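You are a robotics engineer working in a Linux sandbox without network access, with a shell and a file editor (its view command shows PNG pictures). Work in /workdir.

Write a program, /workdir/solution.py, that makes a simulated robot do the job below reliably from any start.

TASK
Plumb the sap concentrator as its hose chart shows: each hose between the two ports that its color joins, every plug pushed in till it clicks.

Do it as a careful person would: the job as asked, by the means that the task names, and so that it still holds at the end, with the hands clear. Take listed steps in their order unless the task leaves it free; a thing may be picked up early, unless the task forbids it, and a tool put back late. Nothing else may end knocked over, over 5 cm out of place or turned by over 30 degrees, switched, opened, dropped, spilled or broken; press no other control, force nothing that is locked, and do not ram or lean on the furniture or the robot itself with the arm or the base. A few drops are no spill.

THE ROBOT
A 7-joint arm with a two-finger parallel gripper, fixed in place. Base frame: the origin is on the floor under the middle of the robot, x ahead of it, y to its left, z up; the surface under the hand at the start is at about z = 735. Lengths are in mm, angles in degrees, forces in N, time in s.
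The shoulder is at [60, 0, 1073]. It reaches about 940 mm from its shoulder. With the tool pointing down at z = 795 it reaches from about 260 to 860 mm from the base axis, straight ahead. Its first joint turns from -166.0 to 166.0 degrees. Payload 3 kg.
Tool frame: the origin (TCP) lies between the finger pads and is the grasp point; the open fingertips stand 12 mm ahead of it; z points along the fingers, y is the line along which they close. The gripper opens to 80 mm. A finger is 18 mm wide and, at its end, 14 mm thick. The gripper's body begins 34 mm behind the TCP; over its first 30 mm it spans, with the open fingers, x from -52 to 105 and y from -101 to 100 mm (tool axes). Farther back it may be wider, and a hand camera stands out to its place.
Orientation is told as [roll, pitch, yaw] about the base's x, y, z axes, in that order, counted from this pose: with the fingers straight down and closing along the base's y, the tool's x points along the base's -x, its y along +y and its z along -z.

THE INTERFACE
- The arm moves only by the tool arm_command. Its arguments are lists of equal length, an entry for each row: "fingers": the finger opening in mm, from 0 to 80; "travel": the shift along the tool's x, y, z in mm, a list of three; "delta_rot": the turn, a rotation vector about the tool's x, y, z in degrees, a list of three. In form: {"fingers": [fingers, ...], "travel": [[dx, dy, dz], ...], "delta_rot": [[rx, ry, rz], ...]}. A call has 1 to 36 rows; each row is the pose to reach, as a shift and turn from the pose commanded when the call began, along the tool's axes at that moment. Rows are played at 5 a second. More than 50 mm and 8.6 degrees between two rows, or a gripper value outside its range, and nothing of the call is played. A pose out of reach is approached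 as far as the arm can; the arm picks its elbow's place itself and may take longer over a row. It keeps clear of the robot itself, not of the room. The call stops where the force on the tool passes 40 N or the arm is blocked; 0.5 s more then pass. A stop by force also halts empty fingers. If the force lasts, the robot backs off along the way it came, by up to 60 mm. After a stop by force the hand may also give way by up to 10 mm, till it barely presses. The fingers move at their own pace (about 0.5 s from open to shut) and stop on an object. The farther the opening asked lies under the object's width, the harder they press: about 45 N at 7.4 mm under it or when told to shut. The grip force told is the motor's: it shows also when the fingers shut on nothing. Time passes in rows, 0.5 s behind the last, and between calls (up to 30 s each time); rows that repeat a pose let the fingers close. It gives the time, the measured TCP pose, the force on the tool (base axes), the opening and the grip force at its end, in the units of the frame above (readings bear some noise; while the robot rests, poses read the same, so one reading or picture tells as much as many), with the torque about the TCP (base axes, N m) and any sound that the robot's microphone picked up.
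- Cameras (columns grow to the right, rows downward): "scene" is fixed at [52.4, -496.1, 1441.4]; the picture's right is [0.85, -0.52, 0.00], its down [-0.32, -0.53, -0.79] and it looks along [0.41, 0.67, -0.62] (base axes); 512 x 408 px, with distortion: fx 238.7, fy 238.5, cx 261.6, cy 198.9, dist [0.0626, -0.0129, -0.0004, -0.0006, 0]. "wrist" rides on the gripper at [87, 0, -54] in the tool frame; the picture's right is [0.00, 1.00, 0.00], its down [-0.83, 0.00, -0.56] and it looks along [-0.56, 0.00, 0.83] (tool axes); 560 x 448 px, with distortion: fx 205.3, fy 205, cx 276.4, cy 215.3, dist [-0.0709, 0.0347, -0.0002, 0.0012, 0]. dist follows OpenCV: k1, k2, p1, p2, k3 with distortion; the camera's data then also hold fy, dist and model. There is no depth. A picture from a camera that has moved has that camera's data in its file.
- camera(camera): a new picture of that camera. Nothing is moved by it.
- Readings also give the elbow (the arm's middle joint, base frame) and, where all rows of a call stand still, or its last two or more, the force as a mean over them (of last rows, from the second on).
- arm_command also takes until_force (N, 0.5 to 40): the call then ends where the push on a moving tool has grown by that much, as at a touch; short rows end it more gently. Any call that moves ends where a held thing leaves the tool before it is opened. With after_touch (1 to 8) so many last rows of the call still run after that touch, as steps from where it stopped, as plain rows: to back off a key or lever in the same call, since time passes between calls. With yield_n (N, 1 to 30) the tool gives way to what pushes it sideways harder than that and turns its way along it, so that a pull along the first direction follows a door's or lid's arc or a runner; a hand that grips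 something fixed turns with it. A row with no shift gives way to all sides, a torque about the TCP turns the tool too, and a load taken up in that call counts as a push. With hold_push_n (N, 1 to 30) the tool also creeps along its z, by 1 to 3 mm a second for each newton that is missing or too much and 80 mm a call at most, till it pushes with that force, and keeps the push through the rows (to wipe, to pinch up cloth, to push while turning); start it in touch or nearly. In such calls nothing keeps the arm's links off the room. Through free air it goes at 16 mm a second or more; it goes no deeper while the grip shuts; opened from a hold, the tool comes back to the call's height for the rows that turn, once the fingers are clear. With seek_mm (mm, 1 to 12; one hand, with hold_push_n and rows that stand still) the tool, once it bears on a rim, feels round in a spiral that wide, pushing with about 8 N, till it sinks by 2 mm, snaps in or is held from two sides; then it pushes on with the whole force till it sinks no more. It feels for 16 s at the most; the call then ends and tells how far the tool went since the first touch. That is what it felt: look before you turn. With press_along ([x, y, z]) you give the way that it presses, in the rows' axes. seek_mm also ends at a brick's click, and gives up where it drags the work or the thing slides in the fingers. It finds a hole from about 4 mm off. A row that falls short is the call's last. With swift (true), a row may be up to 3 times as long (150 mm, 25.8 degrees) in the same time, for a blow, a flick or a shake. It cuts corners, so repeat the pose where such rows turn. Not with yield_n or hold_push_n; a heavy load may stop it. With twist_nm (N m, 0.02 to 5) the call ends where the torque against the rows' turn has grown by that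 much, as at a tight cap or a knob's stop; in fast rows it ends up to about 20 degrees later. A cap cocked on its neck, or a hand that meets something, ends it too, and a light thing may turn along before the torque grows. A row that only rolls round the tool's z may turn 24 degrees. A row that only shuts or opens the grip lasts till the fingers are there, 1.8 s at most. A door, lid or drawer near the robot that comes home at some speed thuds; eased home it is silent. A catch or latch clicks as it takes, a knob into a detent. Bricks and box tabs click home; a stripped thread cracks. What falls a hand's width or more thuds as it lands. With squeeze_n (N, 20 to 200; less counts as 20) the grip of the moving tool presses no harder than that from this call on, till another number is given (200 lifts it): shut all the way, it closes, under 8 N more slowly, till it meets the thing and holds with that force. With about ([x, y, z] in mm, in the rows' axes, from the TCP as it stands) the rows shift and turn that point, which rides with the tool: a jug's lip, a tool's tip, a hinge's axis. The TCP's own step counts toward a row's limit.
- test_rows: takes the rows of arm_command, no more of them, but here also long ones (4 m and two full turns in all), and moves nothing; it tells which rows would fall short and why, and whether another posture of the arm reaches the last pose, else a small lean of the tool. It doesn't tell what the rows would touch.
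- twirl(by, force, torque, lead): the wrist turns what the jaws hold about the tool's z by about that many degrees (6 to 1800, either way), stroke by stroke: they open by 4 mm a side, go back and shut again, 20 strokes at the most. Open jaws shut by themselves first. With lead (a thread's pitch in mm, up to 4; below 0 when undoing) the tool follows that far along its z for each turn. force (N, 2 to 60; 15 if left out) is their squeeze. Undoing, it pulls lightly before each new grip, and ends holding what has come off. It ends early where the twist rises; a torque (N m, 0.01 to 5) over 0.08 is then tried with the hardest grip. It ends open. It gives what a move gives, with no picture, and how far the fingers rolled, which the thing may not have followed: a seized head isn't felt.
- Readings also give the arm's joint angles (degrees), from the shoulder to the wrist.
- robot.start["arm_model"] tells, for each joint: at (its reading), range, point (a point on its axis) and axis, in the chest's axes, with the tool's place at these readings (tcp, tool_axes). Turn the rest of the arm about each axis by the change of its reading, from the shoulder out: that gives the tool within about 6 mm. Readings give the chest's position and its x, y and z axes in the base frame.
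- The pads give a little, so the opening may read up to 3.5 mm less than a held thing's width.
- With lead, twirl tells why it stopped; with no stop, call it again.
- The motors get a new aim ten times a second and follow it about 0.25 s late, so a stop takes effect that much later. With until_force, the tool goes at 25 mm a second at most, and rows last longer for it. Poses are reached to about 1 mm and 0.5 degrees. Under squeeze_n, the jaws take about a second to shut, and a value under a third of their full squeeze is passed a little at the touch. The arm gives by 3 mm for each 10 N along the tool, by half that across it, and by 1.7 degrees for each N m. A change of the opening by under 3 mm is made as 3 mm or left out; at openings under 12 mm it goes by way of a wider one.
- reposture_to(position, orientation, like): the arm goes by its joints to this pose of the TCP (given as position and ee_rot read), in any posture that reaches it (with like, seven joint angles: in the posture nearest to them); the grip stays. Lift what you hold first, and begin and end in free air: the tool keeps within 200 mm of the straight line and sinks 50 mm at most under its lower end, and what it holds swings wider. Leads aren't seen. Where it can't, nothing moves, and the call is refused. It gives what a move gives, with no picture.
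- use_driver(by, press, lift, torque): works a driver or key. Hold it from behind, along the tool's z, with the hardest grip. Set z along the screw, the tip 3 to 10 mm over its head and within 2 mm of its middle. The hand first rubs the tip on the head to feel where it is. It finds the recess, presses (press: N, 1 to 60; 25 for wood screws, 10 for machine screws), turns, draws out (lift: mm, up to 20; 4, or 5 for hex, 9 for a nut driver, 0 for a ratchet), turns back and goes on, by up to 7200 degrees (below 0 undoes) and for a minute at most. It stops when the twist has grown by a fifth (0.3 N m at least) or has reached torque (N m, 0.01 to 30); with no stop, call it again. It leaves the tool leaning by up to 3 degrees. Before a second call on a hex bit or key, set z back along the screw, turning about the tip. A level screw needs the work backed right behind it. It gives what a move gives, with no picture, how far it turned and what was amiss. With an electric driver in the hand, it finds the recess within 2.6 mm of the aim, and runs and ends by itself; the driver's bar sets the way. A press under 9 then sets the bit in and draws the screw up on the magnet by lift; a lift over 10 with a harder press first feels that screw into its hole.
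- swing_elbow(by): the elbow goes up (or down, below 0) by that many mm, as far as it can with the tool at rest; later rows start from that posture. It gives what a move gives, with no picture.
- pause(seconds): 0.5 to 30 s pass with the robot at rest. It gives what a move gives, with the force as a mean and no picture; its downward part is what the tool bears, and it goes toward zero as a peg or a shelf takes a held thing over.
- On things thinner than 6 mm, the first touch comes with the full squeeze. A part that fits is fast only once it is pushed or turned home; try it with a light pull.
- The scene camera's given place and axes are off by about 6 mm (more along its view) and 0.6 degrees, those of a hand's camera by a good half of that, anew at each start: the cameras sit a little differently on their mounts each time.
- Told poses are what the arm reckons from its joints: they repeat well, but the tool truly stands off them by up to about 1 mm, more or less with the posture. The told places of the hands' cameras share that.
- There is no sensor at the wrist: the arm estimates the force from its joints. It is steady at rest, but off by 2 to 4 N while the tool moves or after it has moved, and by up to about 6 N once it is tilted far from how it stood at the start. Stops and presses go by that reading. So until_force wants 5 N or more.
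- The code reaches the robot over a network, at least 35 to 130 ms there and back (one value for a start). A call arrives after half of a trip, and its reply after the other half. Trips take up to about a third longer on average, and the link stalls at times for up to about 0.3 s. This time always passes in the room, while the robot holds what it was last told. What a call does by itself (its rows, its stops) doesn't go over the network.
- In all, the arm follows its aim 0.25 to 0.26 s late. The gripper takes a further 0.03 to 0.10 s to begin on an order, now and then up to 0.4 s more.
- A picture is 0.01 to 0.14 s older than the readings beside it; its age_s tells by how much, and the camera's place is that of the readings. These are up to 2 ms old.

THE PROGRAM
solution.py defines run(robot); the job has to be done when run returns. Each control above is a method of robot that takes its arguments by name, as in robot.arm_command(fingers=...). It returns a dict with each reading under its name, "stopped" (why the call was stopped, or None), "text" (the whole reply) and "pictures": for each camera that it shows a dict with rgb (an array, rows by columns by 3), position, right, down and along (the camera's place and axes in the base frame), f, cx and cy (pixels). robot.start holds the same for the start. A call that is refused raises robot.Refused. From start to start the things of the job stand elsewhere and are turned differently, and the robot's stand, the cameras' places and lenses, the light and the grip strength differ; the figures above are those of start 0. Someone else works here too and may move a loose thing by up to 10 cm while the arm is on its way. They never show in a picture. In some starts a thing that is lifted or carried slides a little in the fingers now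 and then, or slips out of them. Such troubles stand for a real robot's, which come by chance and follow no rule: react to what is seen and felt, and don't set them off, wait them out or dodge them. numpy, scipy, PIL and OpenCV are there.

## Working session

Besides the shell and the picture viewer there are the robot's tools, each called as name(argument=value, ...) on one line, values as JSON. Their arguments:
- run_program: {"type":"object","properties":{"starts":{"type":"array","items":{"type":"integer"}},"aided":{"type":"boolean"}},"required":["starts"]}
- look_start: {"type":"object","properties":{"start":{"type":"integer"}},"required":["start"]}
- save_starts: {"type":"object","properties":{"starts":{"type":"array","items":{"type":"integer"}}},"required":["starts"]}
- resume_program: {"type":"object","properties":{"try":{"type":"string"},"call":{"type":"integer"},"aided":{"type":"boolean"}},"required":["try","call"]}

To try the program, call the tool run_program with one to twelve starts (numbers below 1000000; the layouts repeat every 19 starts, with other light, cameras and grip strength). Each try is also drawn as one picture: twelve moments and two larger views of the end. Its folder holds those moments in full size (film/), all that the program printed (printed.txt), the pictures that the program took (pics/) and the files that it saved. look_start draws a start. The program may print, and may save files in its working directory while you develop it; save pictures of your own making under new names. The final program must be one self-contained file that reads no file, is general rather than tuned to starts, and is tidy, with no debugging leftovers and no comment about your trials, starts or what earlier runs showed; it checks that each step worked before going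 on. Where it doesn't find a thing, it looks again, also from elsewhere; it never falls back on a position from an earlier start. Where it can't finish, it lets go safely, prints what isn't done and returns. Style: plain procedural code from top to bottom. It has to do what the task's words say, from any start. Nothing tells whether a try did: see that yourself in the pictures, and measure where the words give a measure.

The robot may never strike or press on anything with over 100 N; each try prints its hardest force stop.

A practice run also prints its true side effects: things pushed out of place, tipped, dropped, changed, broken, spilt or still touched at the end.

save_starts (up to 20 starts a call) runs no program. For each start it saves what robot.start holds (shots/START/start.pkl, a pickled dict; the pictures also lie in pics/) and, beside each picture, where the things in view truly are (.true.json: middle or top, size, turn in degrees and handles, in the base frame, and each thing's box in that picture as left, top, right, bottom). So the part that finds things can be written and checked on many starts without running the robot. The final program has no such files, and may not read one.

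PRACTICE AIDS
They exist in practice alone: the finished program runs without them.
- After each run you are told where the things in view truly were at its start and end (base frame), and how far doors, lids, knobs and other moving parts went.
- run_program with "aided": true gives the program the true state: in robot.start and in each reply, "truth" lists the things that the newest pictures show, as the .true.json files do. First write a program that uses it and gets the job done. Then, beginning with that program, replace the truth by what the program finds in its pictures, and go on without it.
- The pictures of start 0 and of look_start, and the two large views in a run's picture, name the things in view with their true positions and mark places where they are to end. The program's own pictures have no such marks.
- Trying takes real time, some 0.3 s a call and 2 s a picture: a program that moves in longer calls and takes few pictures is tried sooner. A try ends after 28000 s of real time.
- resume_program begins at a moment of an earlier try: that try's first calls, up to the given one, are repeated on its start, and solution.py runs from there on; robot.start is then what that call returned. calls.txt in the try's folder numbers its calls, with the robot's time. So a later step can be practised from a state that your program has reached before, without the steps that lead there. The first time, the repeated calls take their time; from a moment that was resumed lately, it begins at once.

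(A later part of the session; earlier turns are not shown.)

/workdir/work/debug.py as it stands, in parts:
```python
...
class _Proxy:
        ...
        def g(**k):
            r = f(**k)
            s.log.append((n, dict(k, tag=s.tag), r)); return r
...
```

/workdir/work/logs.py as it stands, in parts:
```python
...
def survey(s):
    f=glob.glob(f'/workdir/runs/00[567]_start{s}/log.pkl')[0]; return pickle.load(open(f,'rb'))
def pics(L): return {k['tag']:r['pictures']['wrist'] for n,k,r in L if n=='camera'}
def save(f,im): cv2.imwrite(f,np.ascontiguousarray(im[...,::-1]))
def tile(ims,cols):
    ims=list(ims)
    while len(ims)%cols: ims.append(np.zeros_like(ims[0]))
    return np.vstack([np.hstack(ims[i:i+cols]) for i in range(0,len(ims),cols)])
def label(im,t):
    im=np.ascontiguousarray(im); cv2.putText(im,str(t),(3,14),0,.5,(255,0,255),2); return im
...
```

```bash
cd /workdir; cat work/src/*.py
```

```text
"""Plumb the sap concentrator as its hose chart shows.

Lengths are in mm, angles in degrees, forces in N. In the panel's frame u runs along the
row of ports as the chart is read, and v leads away from the robot, toward the chart.
"""
from types import SimpleNamespace

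import cv2
import numpy as np
from scipy.ndimage import map_coordinates
from scipy.optimize import least_squares
from scipy.spatial.transform import Rotation

UP = np.array([0.0, 0.0, 1.0])
TOOL_DOWN = np.diag([-1.0, 1.0, -1.0])

TABLE_Z = 735.0
PANEL_HEIGHT = 26.0
PORT_U = np.array([-263, -201, -147, -85, -31, 31, 85, 139, 201, 263], float)
RING_RADII = (4.8, 10.0)


# ---------------------------------------------------------------- moving

def unit(vector):
    return vector / max(np.linalg.norm(vector), 1e-9)


def heading(degrees):
    return np.array([np.cos(np.radians(degrees)), np.sin(np.radians(degrees)), 0.0])


def bearing(vector):
    return np.degrees(np.arctan2(vector[1], vector[0]))


def wrap(degrees):
    return (degrees + 180.0) % 360.0 - 180.0


def turn(vector):
    return Rotation.from_rotvec(vector, degrees=True).as_matrix()


def tool_axes(yaw, pitch=0.0, roll=0.0):
    return Rotation.from_euler("xyz", [roll, pitch, yaw], degrees=True).as_matrix() @ TOOL_DOWN


def take_reading(job, reply):
    job.reply = reply
    job.at = np.array(reply["position"], float)
    job.axes = tool_axes(*reply["ee_rot"][::-1])


def reset_aim(job):
    job.aim, job.aim_axes = job.at.copy(), job.axes.copy()


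def play(job, to, axes, step, settle, options):
    """One straight run of rows. Returns False if the arm was stopped or fell short."""
    while True:
        shift = job.aim_axes.T @ (to - job.aim)
        spin = Rotation.from_matrix(job.aim_axes.T @ axes).as_rotvec(degrees=True)
        count = int(max(1, np.ceil(np.linalg.norm(shift) / step), np.ceil(np.linalg.norm(spin) / 7.5)))
        played = min(count, 36 - settle)
        parts = np.r_[np.arange(1, played + 1), [played] * settle] / count
        take_reading(job, job.robot.arm_command(
            fingers=[job.fingers] * len(parts), travel=np.outer(parts, shift).tolist(),
            delta_rot=np.outer(parts, spin).tolist(), **options))
        if job.reply["stopped"] or "out of reach" in job.reply["text"]:
            reset_aim(job)
            return False
        job.aim = job.aim + job.aim_axes @ shift * parts[-1]
        job.aim_axes = job.aim_axes @ turn(spin * parts[-1])
        if played == count:
            return True


def move(job, to=None, axes=None, fingers=None, step=40.0, settle=1, within=2.0, **options):
    """Go straight to a pose and trim what the reading is off by. Returns False if that failed."""
    to = job.aim if to is None else np.asarray(to, float)
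    axes = job.aim_axes if axes is None else axes
    job.fingers = job.fingers if fingers is None else float(fingers)
    for _ in range(3):
        if not play(job, to, axes, step, settle, options):
            return False
        twist = np.degrees(Rotation.from_matrix(job.axes.T @ axes).magnitude())
        if np.linalg.norm(job.at - to) <= within and twist <= max(within / 3, 0.4):
            break
        reset_aim(job)
    return True


def stand(job, rows, fingers=None, **options):
    """Rows that stay in place: to work the fingers, or to push by force."""
    job.fingers = job.fingers if fingers is None else float(fingers)
    still = [[0.0, 0.0, 0.0]] * rows
    take_reading(job, job.robot.arm_command(fingers=[job.fingers] * rows, travel=still, delta_rot=still, **options))
    if options or job.reply["stopped"]:
        reset_aim(job)


# ---------------------------------------------------------------- cameras

def view_of(picture, mount=np.zeros(6)):
    """A picture with its camera's pose, corrected by the mount's shift and turn."""
    told = np.array([picture["right"], picture["down"], picture["along"]], float)
    return SimpleNamespace(
        picture=picture, rgb=picture["rgb"], place=np.array(picture["position"]) + mount[:3] @ told,
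        axes=turn(mount[3:]) @ told, dist=np.array(picture["dist"], float),
        focal=np.array([picture["f"], picture["fy"]]), middle=np.array([picture["cx"], picture["cy"]]))


def look(job):
    return view_of(job.robot.camera(camera="wrist")["pictures"]["wrist"], job.mount)


def project(view, points):
    local = (np.asarray(points, float) - view.place) @ view.axes.T
    depth = np.maximum(local[..., 2], 1e-3)
    x, y = local[..., 0] / depth, local[..., 1] / depth
    k1, k2, p1, p2, k3 = view.dist
    r2 = np.minimum(x * x + y * y, 4.0)
    gain = 1 + r2 * (k1 + r2 * (k2 + r2 * k3))
    flat = np.stack([x * gain + 2 * p1 * x * y + p2 * (r2 + 2 * x * x),
                     y * gain + 2 * p2 * x * y + p1 * (r2 + 2 * y * y)], -1)
    return np.where((r2 < 4.0)[..., None], flat * view.focal + view.middle, -1e4)


def plane_grid(origin, across, along, half_across, half_along, step):
    """Points on a plane: columns follow `across`, rows follow `along`."""
    columns = np.arange(-round(half_across / step), round(half_across / step) + 1) * step
    rows = np.arange(-round(half_along / step), round(half_along / step) + 1) * step
    return origin + columns[None, :, None] * across + rows[:, None, None] * along


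def sample(view, grid, image=None):
    pixels = project(view, grid).astype(np.float32)
    return cv2.remap(view.rgb if image is None else image, pixels[..., 0], pixels[..., 1], cv2.INTER_LINEAR)


def colour_masks(rgb):
    hue, sat, val = np.moveaxis(cv2.cvtColor(rgb, cv2.COLOR_RGB2HSV).astype(int), -1, 0)
    hue, lit = 2 * hue, val > 50
    return {"red": lit & (sat > 130) & ((hue < 10) | (hue > 340)),
            "yellow": lit & (sat > 130) & (hue > 38) & (hue < 65),
            "green": lit & (sat > 100) & (hue > 95) & (hue < 160),
            "blue": lit & (sat > 120) & (hue > 200) & (hue < 240),
            "panel": (sat > 30) & (val < 170) & (hue > 100) & (hue < 190)}


# ---------------------------------------------------------------- the port panel

def guess_panel(views):
    """Rough middle and direction of the port row: a green strip with coloured hoses behind it."""
    step = 5.0
    grid = plane_grid((TABLE_Z + 20) * UP, heading(0), heading(90), 1000, 1000, step)
    size, mid = len(grid), len(grid) // 2
    maps = {}
    for view in views:
        for name, mask in colour_masks(sample(view, grid)).items():
            maps[name] = np.maximum(maps.get(name, 0), mask.astype(np.float32))
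    best = (-1.0, None, None)
    for yaw in range(-180, 180, 4):
        matrix = cv2.getRotationMatrix2D((mid, mid), yaw, 1)
        turned = {name: cv2.warpAffine(mask, matrix, (size, size)) for name, mask in maps.items()}
        score = 2 * np.roll(cv2.blur(turned["panel"], (116, 12)), 4, 0)
        for name, u in (("yellow", -128), ("green", 0), ("blue", 128), ("red", 256)):
            share = np.roll(cv2.blur(turned[name], (20, 24)), (-24, -round(u / step)), (0, 1))
            score += np.minimum(share / 0.1, 1) * (share < 0.6)
        score[:mid + 50] = score[:, :mid - 80] = score[:, mid + 80:] = 0
        row, column = np.unravel_index(score.argmax(), score.shape)
        if score.max() > best[0]:
            middle = step * ((column - mid) * heading(yaw) + (row - mid) * heading(yaw + 90))
            best = (score.max(), middle + (TABLE_Z + PANEL_HEIGHT) * UP, float(yaw))
    return best[1:]


def panel_at(middle, yaw):
    u, v = heading(yaw), heading(yaw + 90)
    return SimpleNamespace(middle=middle, yaw=yaw, u=u, v=v, ports=middle + PORT_U[:, None] * u)


def on_panel(panel, u, v, height):
    return panel.middle + u * panel.u + v * panel.v + height * UP


def ring_match(view, grid, step):
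    """How much each place of a level grid looks like a port's ring, with the places."""
    half = round(13 / step)
    radius = np.hypot(*np.mgrid[-half:half + 1, -half:half + 1]) * step
    ring = ((radius > RING_RADII[0]) & (radius < RING_RADII[1])).astype(np.float32)
    grey = sample(view, grid, view.rgb.mean(2).astype(np.float32))
    match = cv2.matchTemplate(grey, cv2.GaussianBlur(ring, (0, 0), max(0.8, 0.7 / step)), cv2.TM_CCOEFF_NORMED)
    return np.nan_to_num(match), grid[half:-half, half:-half]


def find_port_row(view, middle, yaw):
    """The row of ten rings near a guess, or None."""
    step = 1.5
    match, places = ring_match(view, plane_grid(middle, heading(yaw), heading(yaw + 90), 440, 180, step), step)
    match = cv2.GaussianBlur(cv2.dilate(np.clip(match, 0, 1) ** 2, np.ones((3, 3))), (0, 0), 1)
    best = (0.0, None, None)
    for scale in np.arange(0.96, 1.041, 0.01):
        for skew in np.arange(-20, 20.1, 0.5):
            shifts = np.rint(scale * PORT_U[:, None] * heading(skew)[1::-1] / step).astype(int)
            score = sum(np.roll(match, tuple(-shift), (0, 1)) for shift in shifts) / len(shifts)
            if score.max() > best[0]:
                best = (score.max(), places[np.unravel_index(score.argmax(), score.shape)], yaw + skew)
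    return panel_at(*best[1:]) if best[0] > 0.3 else None


def peak_offset(before, peak, after):
    return (before - after) / (2 * min(before + after - 2 * peak, -1e-9))


def find_ring(view, near, reach):
    """The middle of the ring within `reach` of a place, or None."""
    step = 0.5
    match, places = ring_match(view, plane_grid(near, heading(0), heading(90), 13 + reach, 13 + reach, step), step)
    row, column = np.unravel_index(match.argmax(), match.shape)
    if match.max() < 0.85 or min(row, column) == 0 or max(row, column) == len(match) - 1:
        return None
    return places[row, column] + step * np.array([peak_offset(*match[row, column - 1:column + 2]),
                                                  peak_offset(*match[row - 1:row + 2, column]), 0])


def calibrate(job, pictures):
    """Fit the panel's pose and the hand camera's mount to the rings seen from several sides."""
    fit = np.r_[job.mount, job.panel.middle, job.panel.yaw]
    for reach in (12, 4):
        seen = []
        for picture in pictures:
            view = view_of(picture, fit[:6])
            rings = {k: find_ring(view, port, reach) for k, port in enumerate(panel_at(fit[6:9], fit[9]).ports)}
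            found = [k for k in rings if rings[k] is not None]
            if found:
                seen.append((picture, found, project(view, [rings[k] for k in found])))
        if len(seen) < 3:
            return False

        def misfit(x):
            ports = panel_at(x[6:9], x[9]).ports
            errors = [(project(view_of(picture, x[:6]), ports[found]) - pixels).ravel() for picture, found, pixels in seen]
            return np.concatenate(errors + [x[:3] / 10, x[3:6]])

        result = least_squares(misfit, fit, loss="soft_l1", f_scale=0.4)
        fit = result.x
    job.mount, job.panel = fit[:6], panel_at(fit[6:9], fit[9])
    return len(result.fun) > 40 and np.median(np.abs(result.fun)) < 0.5
```

```bash
cd /workdir; cat work/exp.py work/e4.py work/e5.py work/debug.py work/logs.py work/sheet.py work/calls.py
```

```text
def extra(r):
    return ' '.join(l for l in r['text'].split('\n') if not l.startswith(('clock','position','ee_rot','wrist_force','moment','width','finger_f','joint','elbow','chest')))
def brief(job):
    r=job.reply; d=job.at-job.panel.middle; P=job.panel
    return f"t={r['clock']} uvh={np.round([d@P.u,d@P.v,d[2]],1)} w={r['width']} F={r['wrist_force']} {r['stopped'] or ''} {extra(r)}"
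def truth(job,name=None):
    T=job.robot.camera(camera='scene')['truth']+job.robot.camera(camera='wrist')['truth']
    out=[]
    for t in T:
        if 'plug' in t['name'] and (name is None or name in t['name']) and not any(t['centre']==o['centre'] for o in out): out.append(t)
    return out
def show(job,name=None):
    P=job.panel
    for t in truth(job,name):
        d=np.array(t['centre'])-P.middle
        print('   ',t['name'][:-10],np.round([d@P.u,d@P.v,d[2]]),'tilt',t['tilt'],'yaw',round(wrap(t['yaw']-P.yaw)),t['foot_top_z'])
def repose(job,to,yaw,pitch=0):
    b=bearing(to)
    take_reading(job,job.robot.reposture_to(position=list(map(float,to)),orientation=[0.,float(pitch),float(yaw)],like=[b,10,0,120,0,50+pitch,wrap(b-yaw)]))
    reset_aim(job)
def setup(robot,chart=False):
    job = SimpleNamespace(robot=robot, mount=np.zeros(6), fingers=80.0)
    take_reading(job, robot.start); reset_aim(job)
    middle, yaw = guess_panel([view_of(p) for p in robot.start["pictures"].values()])
    P = panel_at(middle, yaw)
    def shot(tag, u, v, h, dy=0, pitch=0):
        ok = move(job, on_panel(P, u, v, h), tool_axes(P.yaw + 90 + dy, pitch))
        if not ok: print('SHORT', tag, extra(job.reply))
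        robot.tag = tag
        return look(job)
    repose(job,on_panel(P,0,30,240),P.yaw+90,30); robot.tag='over'; o=look(job)
    P = job.panel = find_port_row(o, middle, yaw)
    if chart:
        shot('chart', 0, -30, 440, 0, -22); print(job.reply['joint angles'])
    vs=[o,shot('yawB', 140, 40, 100, -40, 0),shot('low1',190,70,90),shot('low0',0,70,90),shot('low-1',-190,70,90),shot('yawA', -140, 40, 100, 40, 0)]
    ok = calibrate(job, [v.picture for v in vs]); P = job.panel
    print(ok, job.mount.round(2), P.middle.round(1), round(P.yaw, 2), job.reply['joint angles'])
    return job
def still(job,n=2,**k):
    take_reading(job,job.robot.arm_command(fingers=[job.fingers]*n,travel=[[0,0,0]]*n,delta_rot=[[0,0,0]]*n,**k))
def run(robot):
    job=setup(robot,True); P=job.panel
    move(job,on_panel(P,0,30,240),tool_axes(P.yaw+90,20))
    T=sorted(truth(job),key=lambda t:np.array(t['centre'])@P.u)
    for i,k in enumerate((0,2,1,3,4,6,5,8,7,9)):
        t=T[i]; yaw=P.yaw+wrap(t['yaw']-P.yaw)
        g=np.array(t['centre'])-4.5*heading(yaw+90); g[2]=P.middle[2]+23
        move(job,g+45*UP,tool_axes(yaw+90),32); robot.tag=f'above{i}'; look(job)
        move(job,g,step=15,until_force=12); 
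        move(job,fingers=0,settle=3); w=job.reply['width']
        move(job,g+45*UP,step=15); robot.tag=f'lifted{i}'; look(job)
        p=P.ports[k]+23*UP
        move(job,p+45*UP,tool_axes(P.yaw+90),step=20)
        move(job,p+24*UP,step=15); robot.tag=f'hover{i}'; look(job)
        mode=i%3
        if mode==0: still(job,2,hold_push_n=30,seek_mm=4)
        elif mode==1: still(job,15,hold_push_n=30,yield_n=2)
        else: still(job,15,hold_push_n=30)
        print(i,k,'mode',mode,w,brief(job))
        if 'snap' not in job.reply['text']:
            still(job,10,hold_push_n=30,yield_n=2); print('  again',brief(job))
        move(job,fingers=32,settle=2); reset_aim(job); print('  opened',brief(job))
        move(job,p+45*UP,tool_axes(P.yaw+90),step=20)
    move(job,on_panel(P,0,30,240),tool_axes(P.yaw+90,20),80); robot.tag='end'
    show(job)
def run(robot):
    job=setup(robot); P=job.panel
    move(job,on_panel(P,0,30,240),tool_axes(P.yaw+90,20))
    T=truth(job)
    lying=[t for t in T if t['tilt']>30][0]; t=[t for t in T if t['name']==lying['name'] and t is not lying][0]
    name=t['name'].split()[0]; sg=1 if name=='red' else -1
    yaw=P.yaw+wrap(t['yaw']-P.yaw)
    g=np.array(t['centre'])-4.5*heading(yaw+90); g[2]=P.middle[2]+23
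    move(job,g+65*UP,tool_axes(yaw+90),32)
    move(job,g,step=15,until_force=12,within=.5); stand(job,4,0); print(brief(job))
    move(job,g+30*UP,step=10,yield_n=2,within=9); print(brief(job))
    def snap(tag): robot.tag=tag; print(tag,brief(job)); show(job,name)
    for h in (120,200,280,340):
        move(job,on_panel(P,sg*250,40,h),step=15); snap(f'h{h}')
    move(job,on_panel(P,sg*250,0,340),tool_axes(P.yaw+90-sg*90),step=15); snap('turned')
    stand(job,15); snap('wait')
    move(job,on_panel(P,sg*330,0,280),step=15); snap('a')
    for u,h in ((330,220),(280,180),(230,130),(170,80),(120,50),(85,47)):
        move(job,on_panel(P,sg*u,0,h),step=15); snap(f'{u},{h}')

# ---- development wrapper
import pickle as _pickle, traceback as _tb
class _Proxy:
    def __init__(s, r):
        s._r = r; s.start = r.start; s.Refused = r.Refused; s.log = [('start', {}, r.start)]; s.tag = ''
    def __getattr__(s, n):
        f = getattr(s._r, n)
        def g(**k):
            r = f(**k)
            s.log.append((n, dict(k, tag=s.tag), r)); return r
        return g
_run = run
def run(robot):
    p = _Proxy(robot)
    try:
        _run(p)
    except Exception:
        print(_tb.format_exc())
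    finally:
        _pickle.dump(p.log, open('log.pkl', 'wb'))
import pickle,glob,sys,numpy as np,cv2
def survey(s):
    f=glob.glob(f'/workdir/runs/00[567]_start{s}/log.pkl')[0]; return pickle.load(open(f,'rb'))
def pics(L): return {k['tag']:r['pictures']['wrist'] for n,k,r in L if n=='camera'}
def save(f,im): cv2.imwrite(f,np.ascontiguousarray(im[...,::-1]))
def tile(ims,cols):
    ims=list(ims)
    while len(ims)%cols: ims.append(np.zeros_like(ims[0]))
    return np.vstack([np.hstack(ims[i:i+cols]) for i in range(0,len(ims),cols)])
def label(im,t):
    im=np.ascontiguousarray(im); cv2.putText(im,str(t),(3,14),0,.5,(255,0,255),2); return im
def source():
    return ''.join(open(f).read() for f in sorted(glob.glob('/workdir/work/src/*.py')))
def calibrated(s,g):
    c=pickle.load(open('/workdir/work/cal.pkl','rb'))[s]
    return {t:g['view_of'](p,c['mount']) for t,p in pics(survey(s)).items()}, g['panel_at'](c['middle'],c['yaw']), c['truth']
def runlog(d): return pickle.load(open(glob.glob(f'/workdir/runs/{d}*/log.pkl')[0],'rb'))
def allpics(L,cam='wrist'): return [(k['tag'],r['pictures'][cam]) for n,k,r in L if n=='camera' and cam in r['pictures']]
import sys,re; sys.path.insert(0,'/workdir/work')
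from logs import *
# run pattern cols scale [crop r0 r1 c0 c1] 
L=runlog(sys.argv[1]); cols=int(sys.argv[3]); sc=float(sys.argv[4]); cr=list(map(int,sys.argv[5:9])) or [0,400,0,560]
ims=[]
for n,k,r in L:
    if n=='camera' and re.search(sys.argv[2],k['tag']+'@'+k['camera']):
        p=r['pictures'][k['camera']]['rgb']; c=np.zeros((448,560,3),np.uint8); c[:p.shape[0],:p.shape[1]]=p
        ims.append(label(cv2.resize(c[cr[0]:cr[1],cr[2]:cr[3]],None,fx=sc,fy=sc,interpolation=cv2.INTER_CUBIC if sc>=1 else cv2.INTER_AREA),k['tag']))
print(len(ims)); save('/workdir/work/g.png',tile(ims[:60],cols))
import sys,re; sys.path.insert(0,'/workdir/work')
from logs import *
L=runlog(sys.argv[1]); a,b=int(sys.argv[2]),int(sys.argv[3])
skip=('clock','position','ee_rot','wrist_force','moment','width','finger_f','joint','elbow','chest','stopped in','stops so')
for i,(n,k,r) in enumerate(L):
    if not a<=i<=b: continue
    if n=='camera': print(i,'cam',k['tag']); continue
    if 'position' not in r: print(i,n,r['text'][:150]); continue
    o={q:w for q,w in k.items() if q not in('fingers','travel','delta_rot','tag','position','orientation','like')}
    ex=' '.join(l for l in r['text'].split('\n') if not l.startswith(skip))
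    print(i,(len(k['fingers']),k['fingers'][-1],np.round(k['travel'][-1],1).tolist()) if n=='arm_command' else n,o or '',r['position'],r['ee_rot'],'w',r['width'],r['finger_force'],'F',r['wrist_force'],(r['stopped'] or '')[:70],ex[:130])
```

```bash
cd /workdir; python3 work/sheet.py 009 '@scene' 3 1 0 408 0 512; cat runs/009_start18/printed.txt; ls runs/009_start18 runs/009_start18/film
```

```text
14
True [-0.26 -0.91  0.02  0.48 -0.05 -0.06] [ 342.9 -287.7  760.8] -135.02 [-34.2, 8.4, 6.1, 144.9, -2.7, 26.8, -20.8]
t=25.5 uvh=[218.2  61.7  22.8] w=16.6 F=[0.6, -0.9, 0.9]  mean force: [0.37, -0.9, 0.9]
t=27.1 uvh=[218.6  63.   52.8] w=16.6 F=[0.6, -1.8, -0.3]  
h120 t=29.1 uvh=[249.7  41.  119.9] w=16.6 F=[1.9, -2.4, 0.3]  
    red [250.  46. 102.] tilt 3 yaw -9 [838.0, 889.0]
    red [429.  63. -14.] tilt 90 yaw -22 [732.0, 762.0]
h200 t=31.3 uvh=[249.   41.3 199.8] w=16.6 F=[1.8, 0.7, 0.4]  
    red [250.  46. 182.] tilt 3 yaw -9 [917.0, 969.0]
    red [378.  69. -12.] tilt 89 yaw -5 [733.0, 764.0]
h280 t=34.5 uvh=[250.2  40.2 279.5] w=16.6 F=[1.3, -0.5, 0.5]  
    red [250.  46. 262.] tilt 3 yaw -9 [997.0, 1048.0]
    red [323.  83.  21.] tilt 95 yaw 14 [767.0, 798.0]
    red [315.  91.  18.] tilt 98 yaw 16 [762.0, 796.0]
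h340 t=36.5 uvh=[250.2  39.7 340. ] w=16.6 F=[2.8, -0.2, -1.0]  
    red [250.  46. 322.] tilt 3 yaw -9 [1058.0, 1109.0]
    red [316.  93.  78.] tilt 98 yaw 17 [822.0, 856.0]
    red [315. 100.  77.] tilt 100 yaw 19 [820.0, 856.0]
turned t=39.7 uvh=[250.6  -0.4 339.3] w=16.6 F=[1.6, -1.1, -2.2]  
    red [255.  -0. 322.] tilt 3 yaw -90 [1057.0, 1108.0]
    red [321. -62.  78.] tilt 100 yaw -61 [822.0, 856.0]
    red [322. -58.  77.] tilt 100 yaw -60 [820.0, 855.0]
wait t=43.6 uvh=[ 2.505e+02 -3.000e-01  3.393e+02] w=16.6 F=[1.7, -0.8, -2.1]  mean force: [1.77, -0.9, -2.21]
    red [255.  -0. 322.] tilt 3 yaw -90 [1057.0, 1108.0]
    red [316. -63.  78.] tilt 98 yaw -62 [822.0, 856.0]
a t=46.0 uvh=[ 3.299e+02 -1.000e-01  2.801e+02] w=16.6 F=[1.7, -1.0, 0.5]  
    red [335.   0. 262.] tilt 3 yaw -90 [998.0, 1049.0]
    red [391. -63.  19.] tilt 97 yaw -62 [763.0, 796.0]
    red [335.  -0. 262.] tilt 3 yaw -90 [998.0, 1049.0]
    red [384. -64.  20.] tilt 95 yaw -64 [766.0, 797.0]
330,220 t=48.0 uvh=[ 3.302e+02 -3.000e-01  2.200e+02] w=16.6 F=[2.0, -0.9, -1.1]  
    red [335.   0. 202.] tilt 3 yaw -90 [938.0, 989.0]
    red [388. -72. -13.] tilt 90 yaw -80 [735.0, 762.0]
280,180 t=50.0 uvh=[ 2.803e+02 -2.000e-01  1.796e+02] w=16.6 F=[2.1, -2.4, -0.8]  
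    red [285.  -0. 162.] tilt 3 yaw -90 [898.0, 949.0]
    red [364. -92. -13.] tilt 90 yaw -95 [735.0, 761.0]
    red [362. -93. -13.] tilt 90 yaw -95 [735.0, 761.0]
230,130 t=52.0 uvh=[230.2   0.3 130.1] w=16.6 F=[0.5, -1.1, -0.4]  
    red [235.   0. 112.] tilt 3 yaw -90 [848.0, 899.0]
    red [ 254. -176.  -38.] tilt 76 yaw -74 [701.0, 744.0]
    red [ 256. -175.  -60.] tilt 79 yaw -64 [681.0, 721.0]
170,80 t=54.2 uvh=[170.4   0.7  79.8] w=16.6 F=[0.6, -2.4, 0.5]  
    red [176.   0.  62.] tilt 3 yaw -90 [797.0, 849.0]
    red [ 269. -182.  -70.] tilt 96 yaw -84 [672.0, 709.0]
120,50 t=56.0 uvh=[120.4   0.5  49.2] w=16.6 F=[1.7, -0.2, -2.0]  
    red [126.   0.  32.] tilt 3 yaw -90 [767.0, 818.0]
    red [ 279. -191.  -68.] tilt 97 yaw -65 [675.0, 711.0]
85,47 t=57.6 uvh=[85.1  0.8 46.4] w=16.6 F=[2.4, -1.0, -0.7]  
    red [90.  1. 29.] tilt 3 yaw -90 [764.0, 815.0]
    red [ 246. -191.  -67.] tilt 96 yaw -64 [676.0, 712.0]
runs/009_start18:
calls.txt
film
film.png
log.pkl
pics
printed.txt
solution.py

runs/009_start18/film:
00_0s.png
01_11s.png
02_16s.png
03_22s.png
04_29s.png
05_35s.png
06_40s.png
07_46s.png
08_50s.png
09_52s.png
10_56s.png
11_58s.png
```

View /workdir/work/g.png

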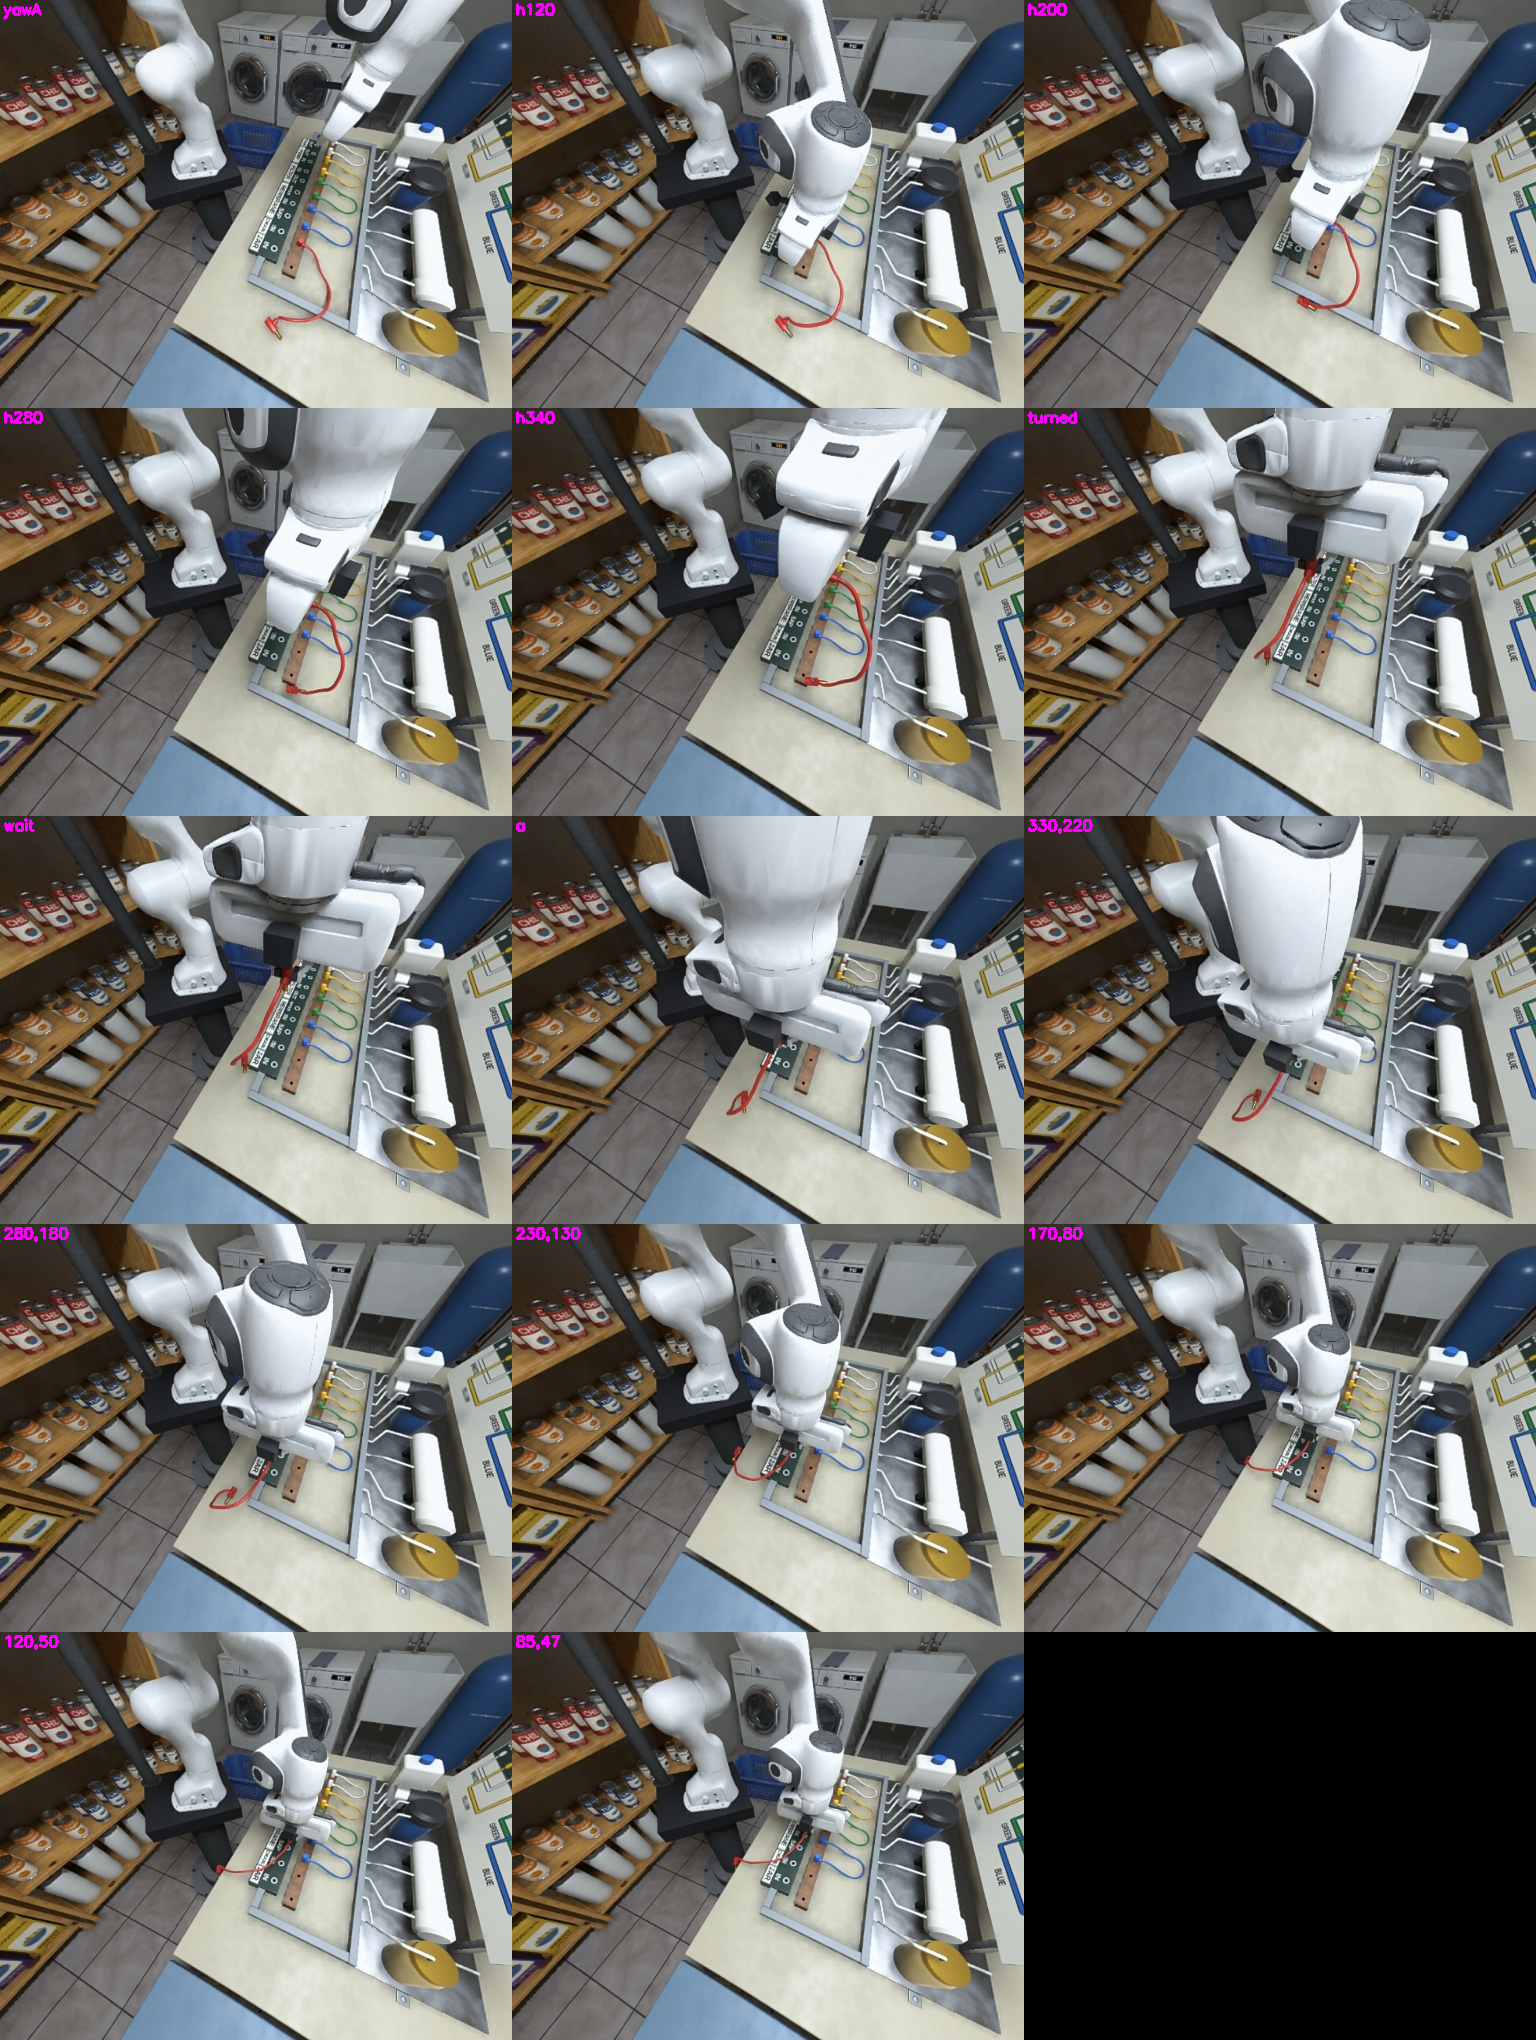

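```bash
cd /workdir
python3 - <<'E'
import sys; sys.path.insert(0,'work')
from logs import *
ims=[]
for s in (1,2,4,5,14,18):
    p=pics(survey(s))
    for t in ('lie0','lie1','lie2'):
        ims.append(label(p[t]['rgb'][:370].copy(),f'{s} {t}'))
save('work/g.png',tile(ims,3))
E
cat work/e3.py
```

```text
def run(robot):
    job = SimpleNamespace(robot=robot, mount=np.zeros(6), fingers=80.0)
    take_reading(job, robot.start); reset_aim(job)
    middle, yaw = guess_panel([view_of(p) for p in robot.start["pictures"].values()])
    P = panel_at(middle, yaw)
    def shot(tag, u, v, h, dy=0, pitch=0):
        ok = move(job, on_panel(P, u, v, h), tool_axes(P.yaw + 90 + dy, pitch))
        if not ok or np.linalg.norm(job.at - job.aim) > 2: print('SHORT', tag, job.reply['stopped'])
        robot.tag = tag
        return look(job)
    o = shot('over', 0, 30, 240, 0, 30)
    P = job.panel = find_port_row(o, middle, yaw)
    shot('chart', 0, -30, 240, 0, -50)
    vs = [o, shot('yawA', -140, 40, 100, 45, 0), shot('endA', -320, 80, 160, 0, 15)]
    for u in (-256, -128, 0, 128, 256):
        vs.append(shot(f'low{u}', u, 70, 90))
    vs += [shot('endB', 320, 80, 160, 0, 15), shot('yawB', 140, 40, 100, -45, 0)]
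    ok = calibrate(job, [v.picture for v in vs]); P = job.panel
    print(ok, job.mount.round(2), P.middle.round(1), round(P.yaw, 2))
    T = {}
    for n, k, r in robot.log:
        for t in r.get('truth', []):
            if 'plug' in t['name'] and t['tilt'] > 20: T[t['name']] = t
    for t in T.values():
        d = np.array(t['centre']) - P.middle
        print(t['name'], round(d @ P.u), round(d @ P.v), t['centre'][2], 'tilt', t['tilt'], 'yaw', round(wrap(t['yaw'] - P.yaw)), t['foot_top_z'])
        move(job, job.aim + 60 * UP)
        shot('lie0', d @ P.u, d @ P.v, 90, 0, 10)
        shot('lie1', d @ P.u, d @ P.v, 70, 50, 0)
        shot('lie2', d @ P.u, d @ P.v, 70, -50, 0)
```

View /workdir/work/g.png

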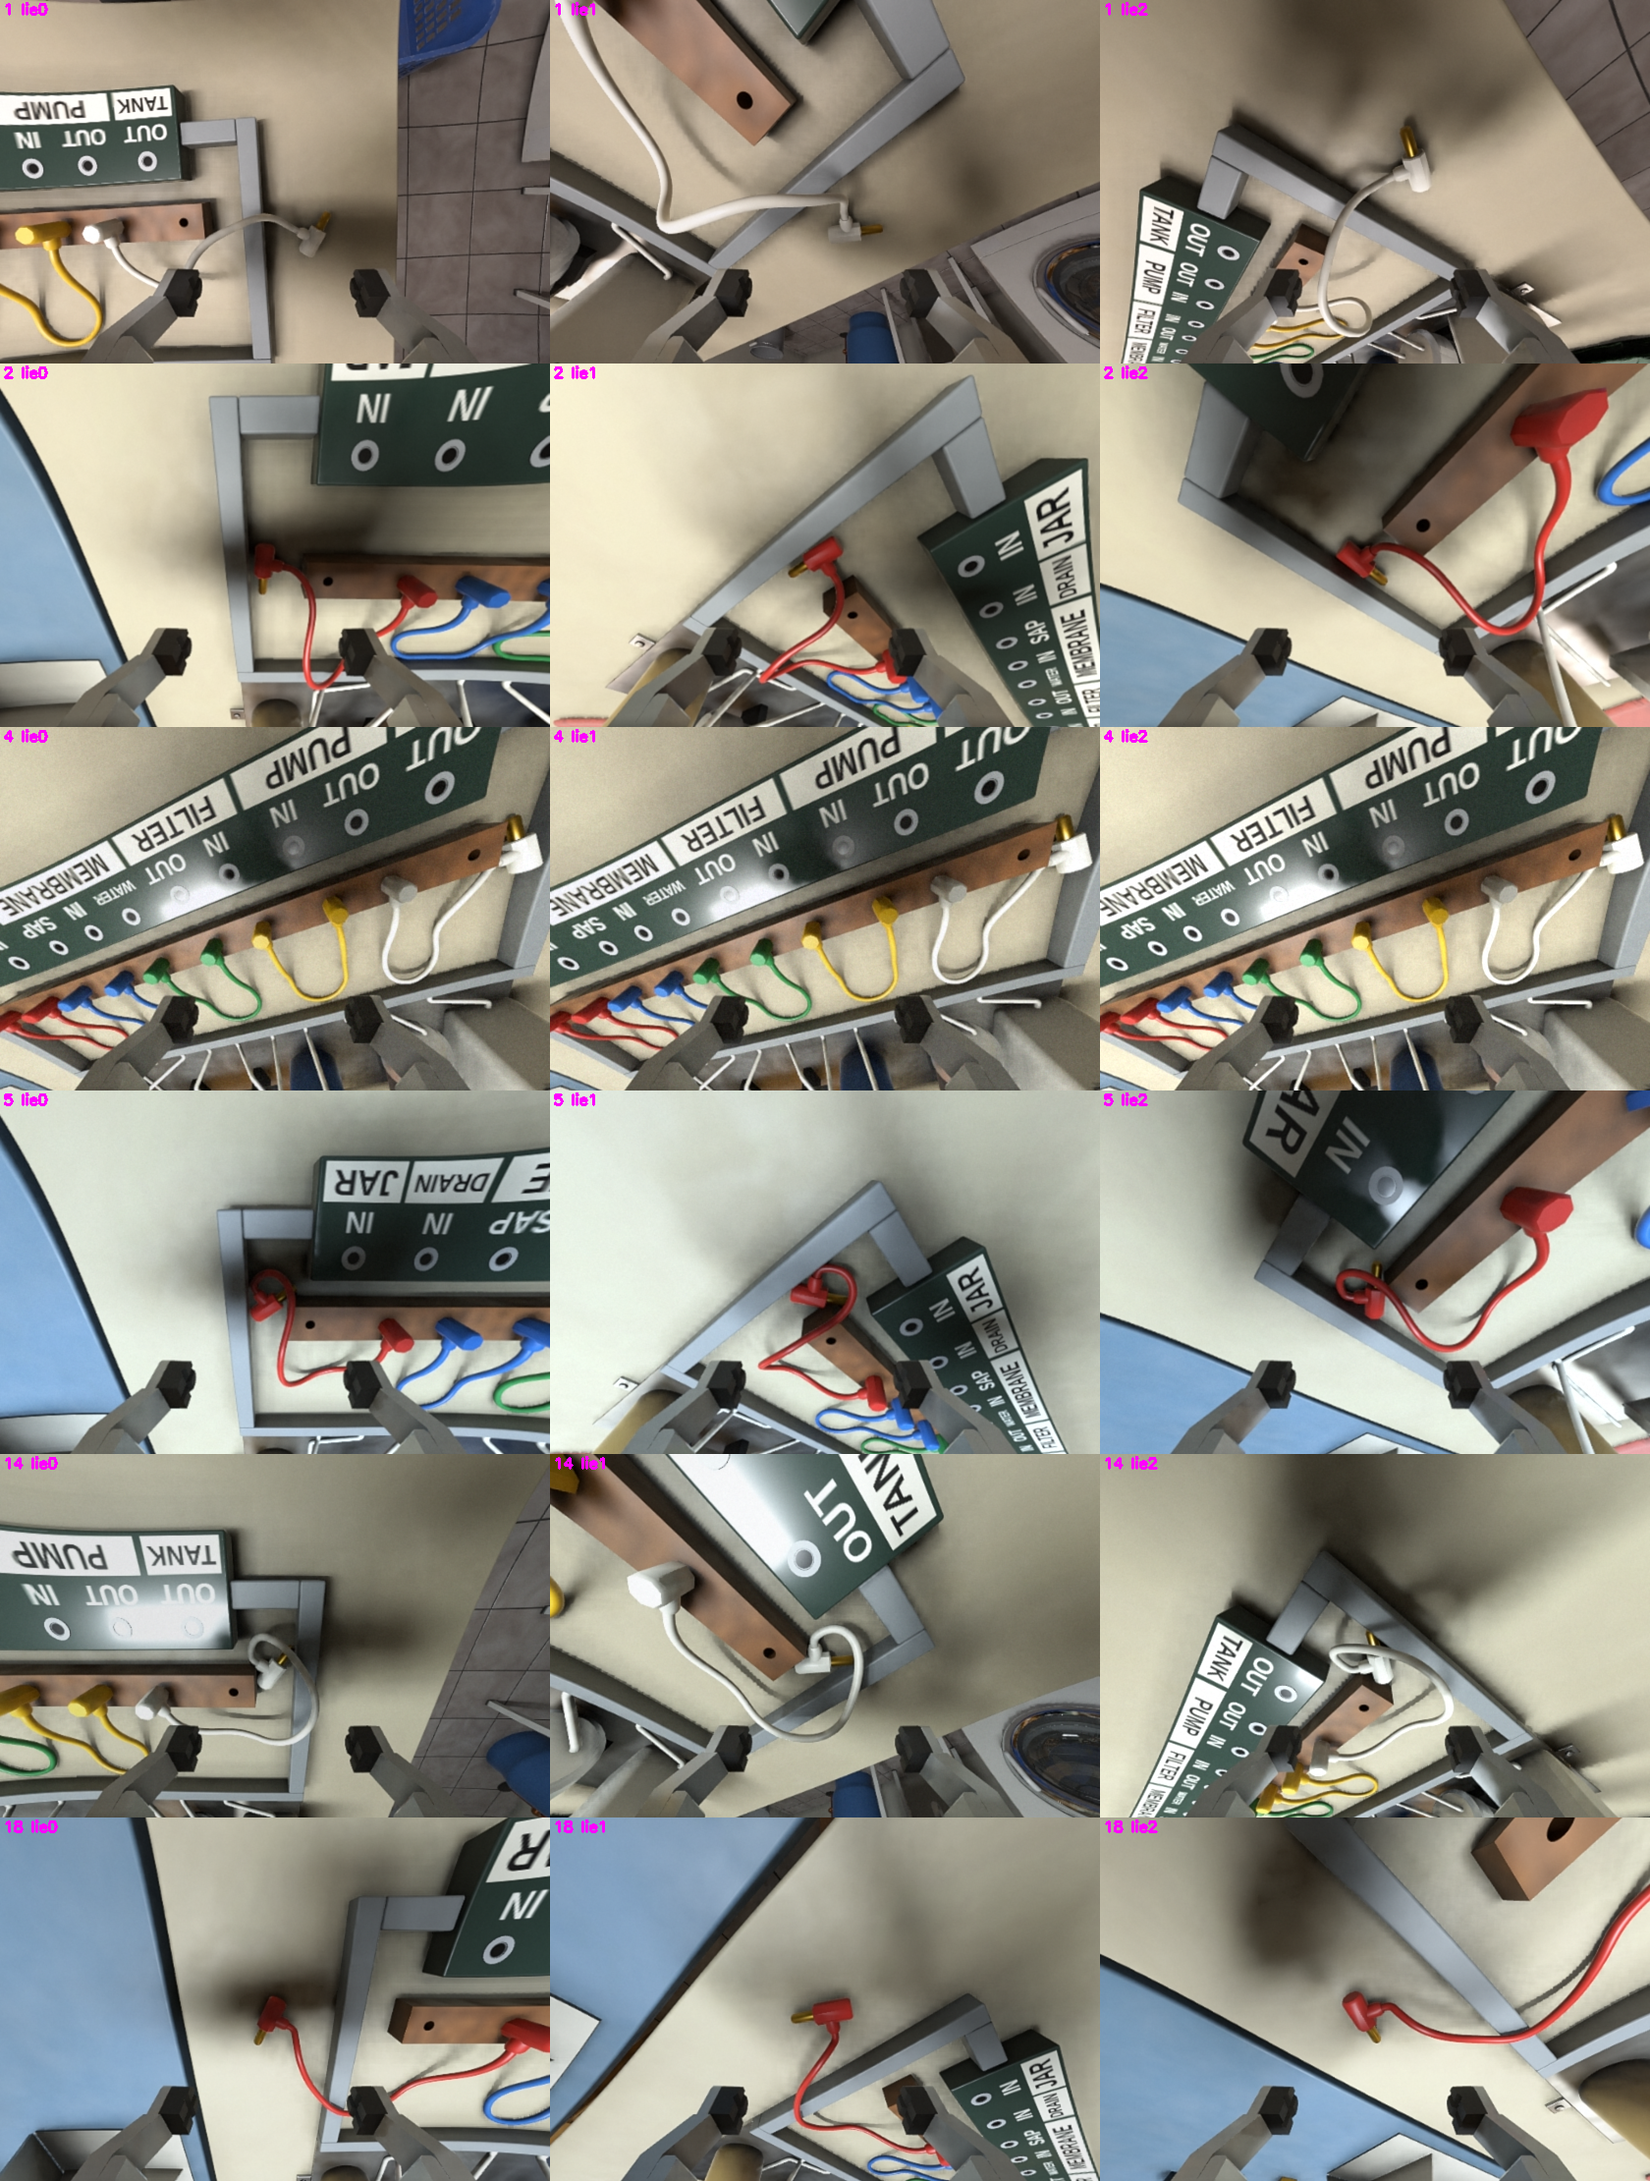

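```bash
cd /workdir; python3 - <<'E'
import sys; sys.path.insert(0,'work')
from logs import *
ims=[]
for s,t,c in ((1,'lie0',(280,220)),(1,'lie2',(300,190)),(14,'lie0',(250,220)),(14,'lie1',(230,180)),(10,'low-256',(280,200)),(6,'low-256',(280,200)),(3,'low-256',(280,200)),(12,'low-256',(280,200))):
    p=pics(survey(s))[t]['rgb']
    p=p[max(0,c[1]-100):c[1]+100,c[0]-130:c[0]+130]
    f=np.log(cv2.GaussianBlur(p.astype(np.float32),(0,0),.7)+4)
    br=f[...,2]-(f[...,0]+f[...,1])/2; rg=f[...,0]-f[...,1]
    g=lambda x,k:np.repeat(np.clip(128+k*x,0,255).astype(np.uint8)[...,None],3,2)
    for im in (p,g(br,400),g(rg,600)): ims.append(label(im.copy(),f'{s}'))
save('work/g.png',tile(ims,6))
E
```

```text
(no output)
```

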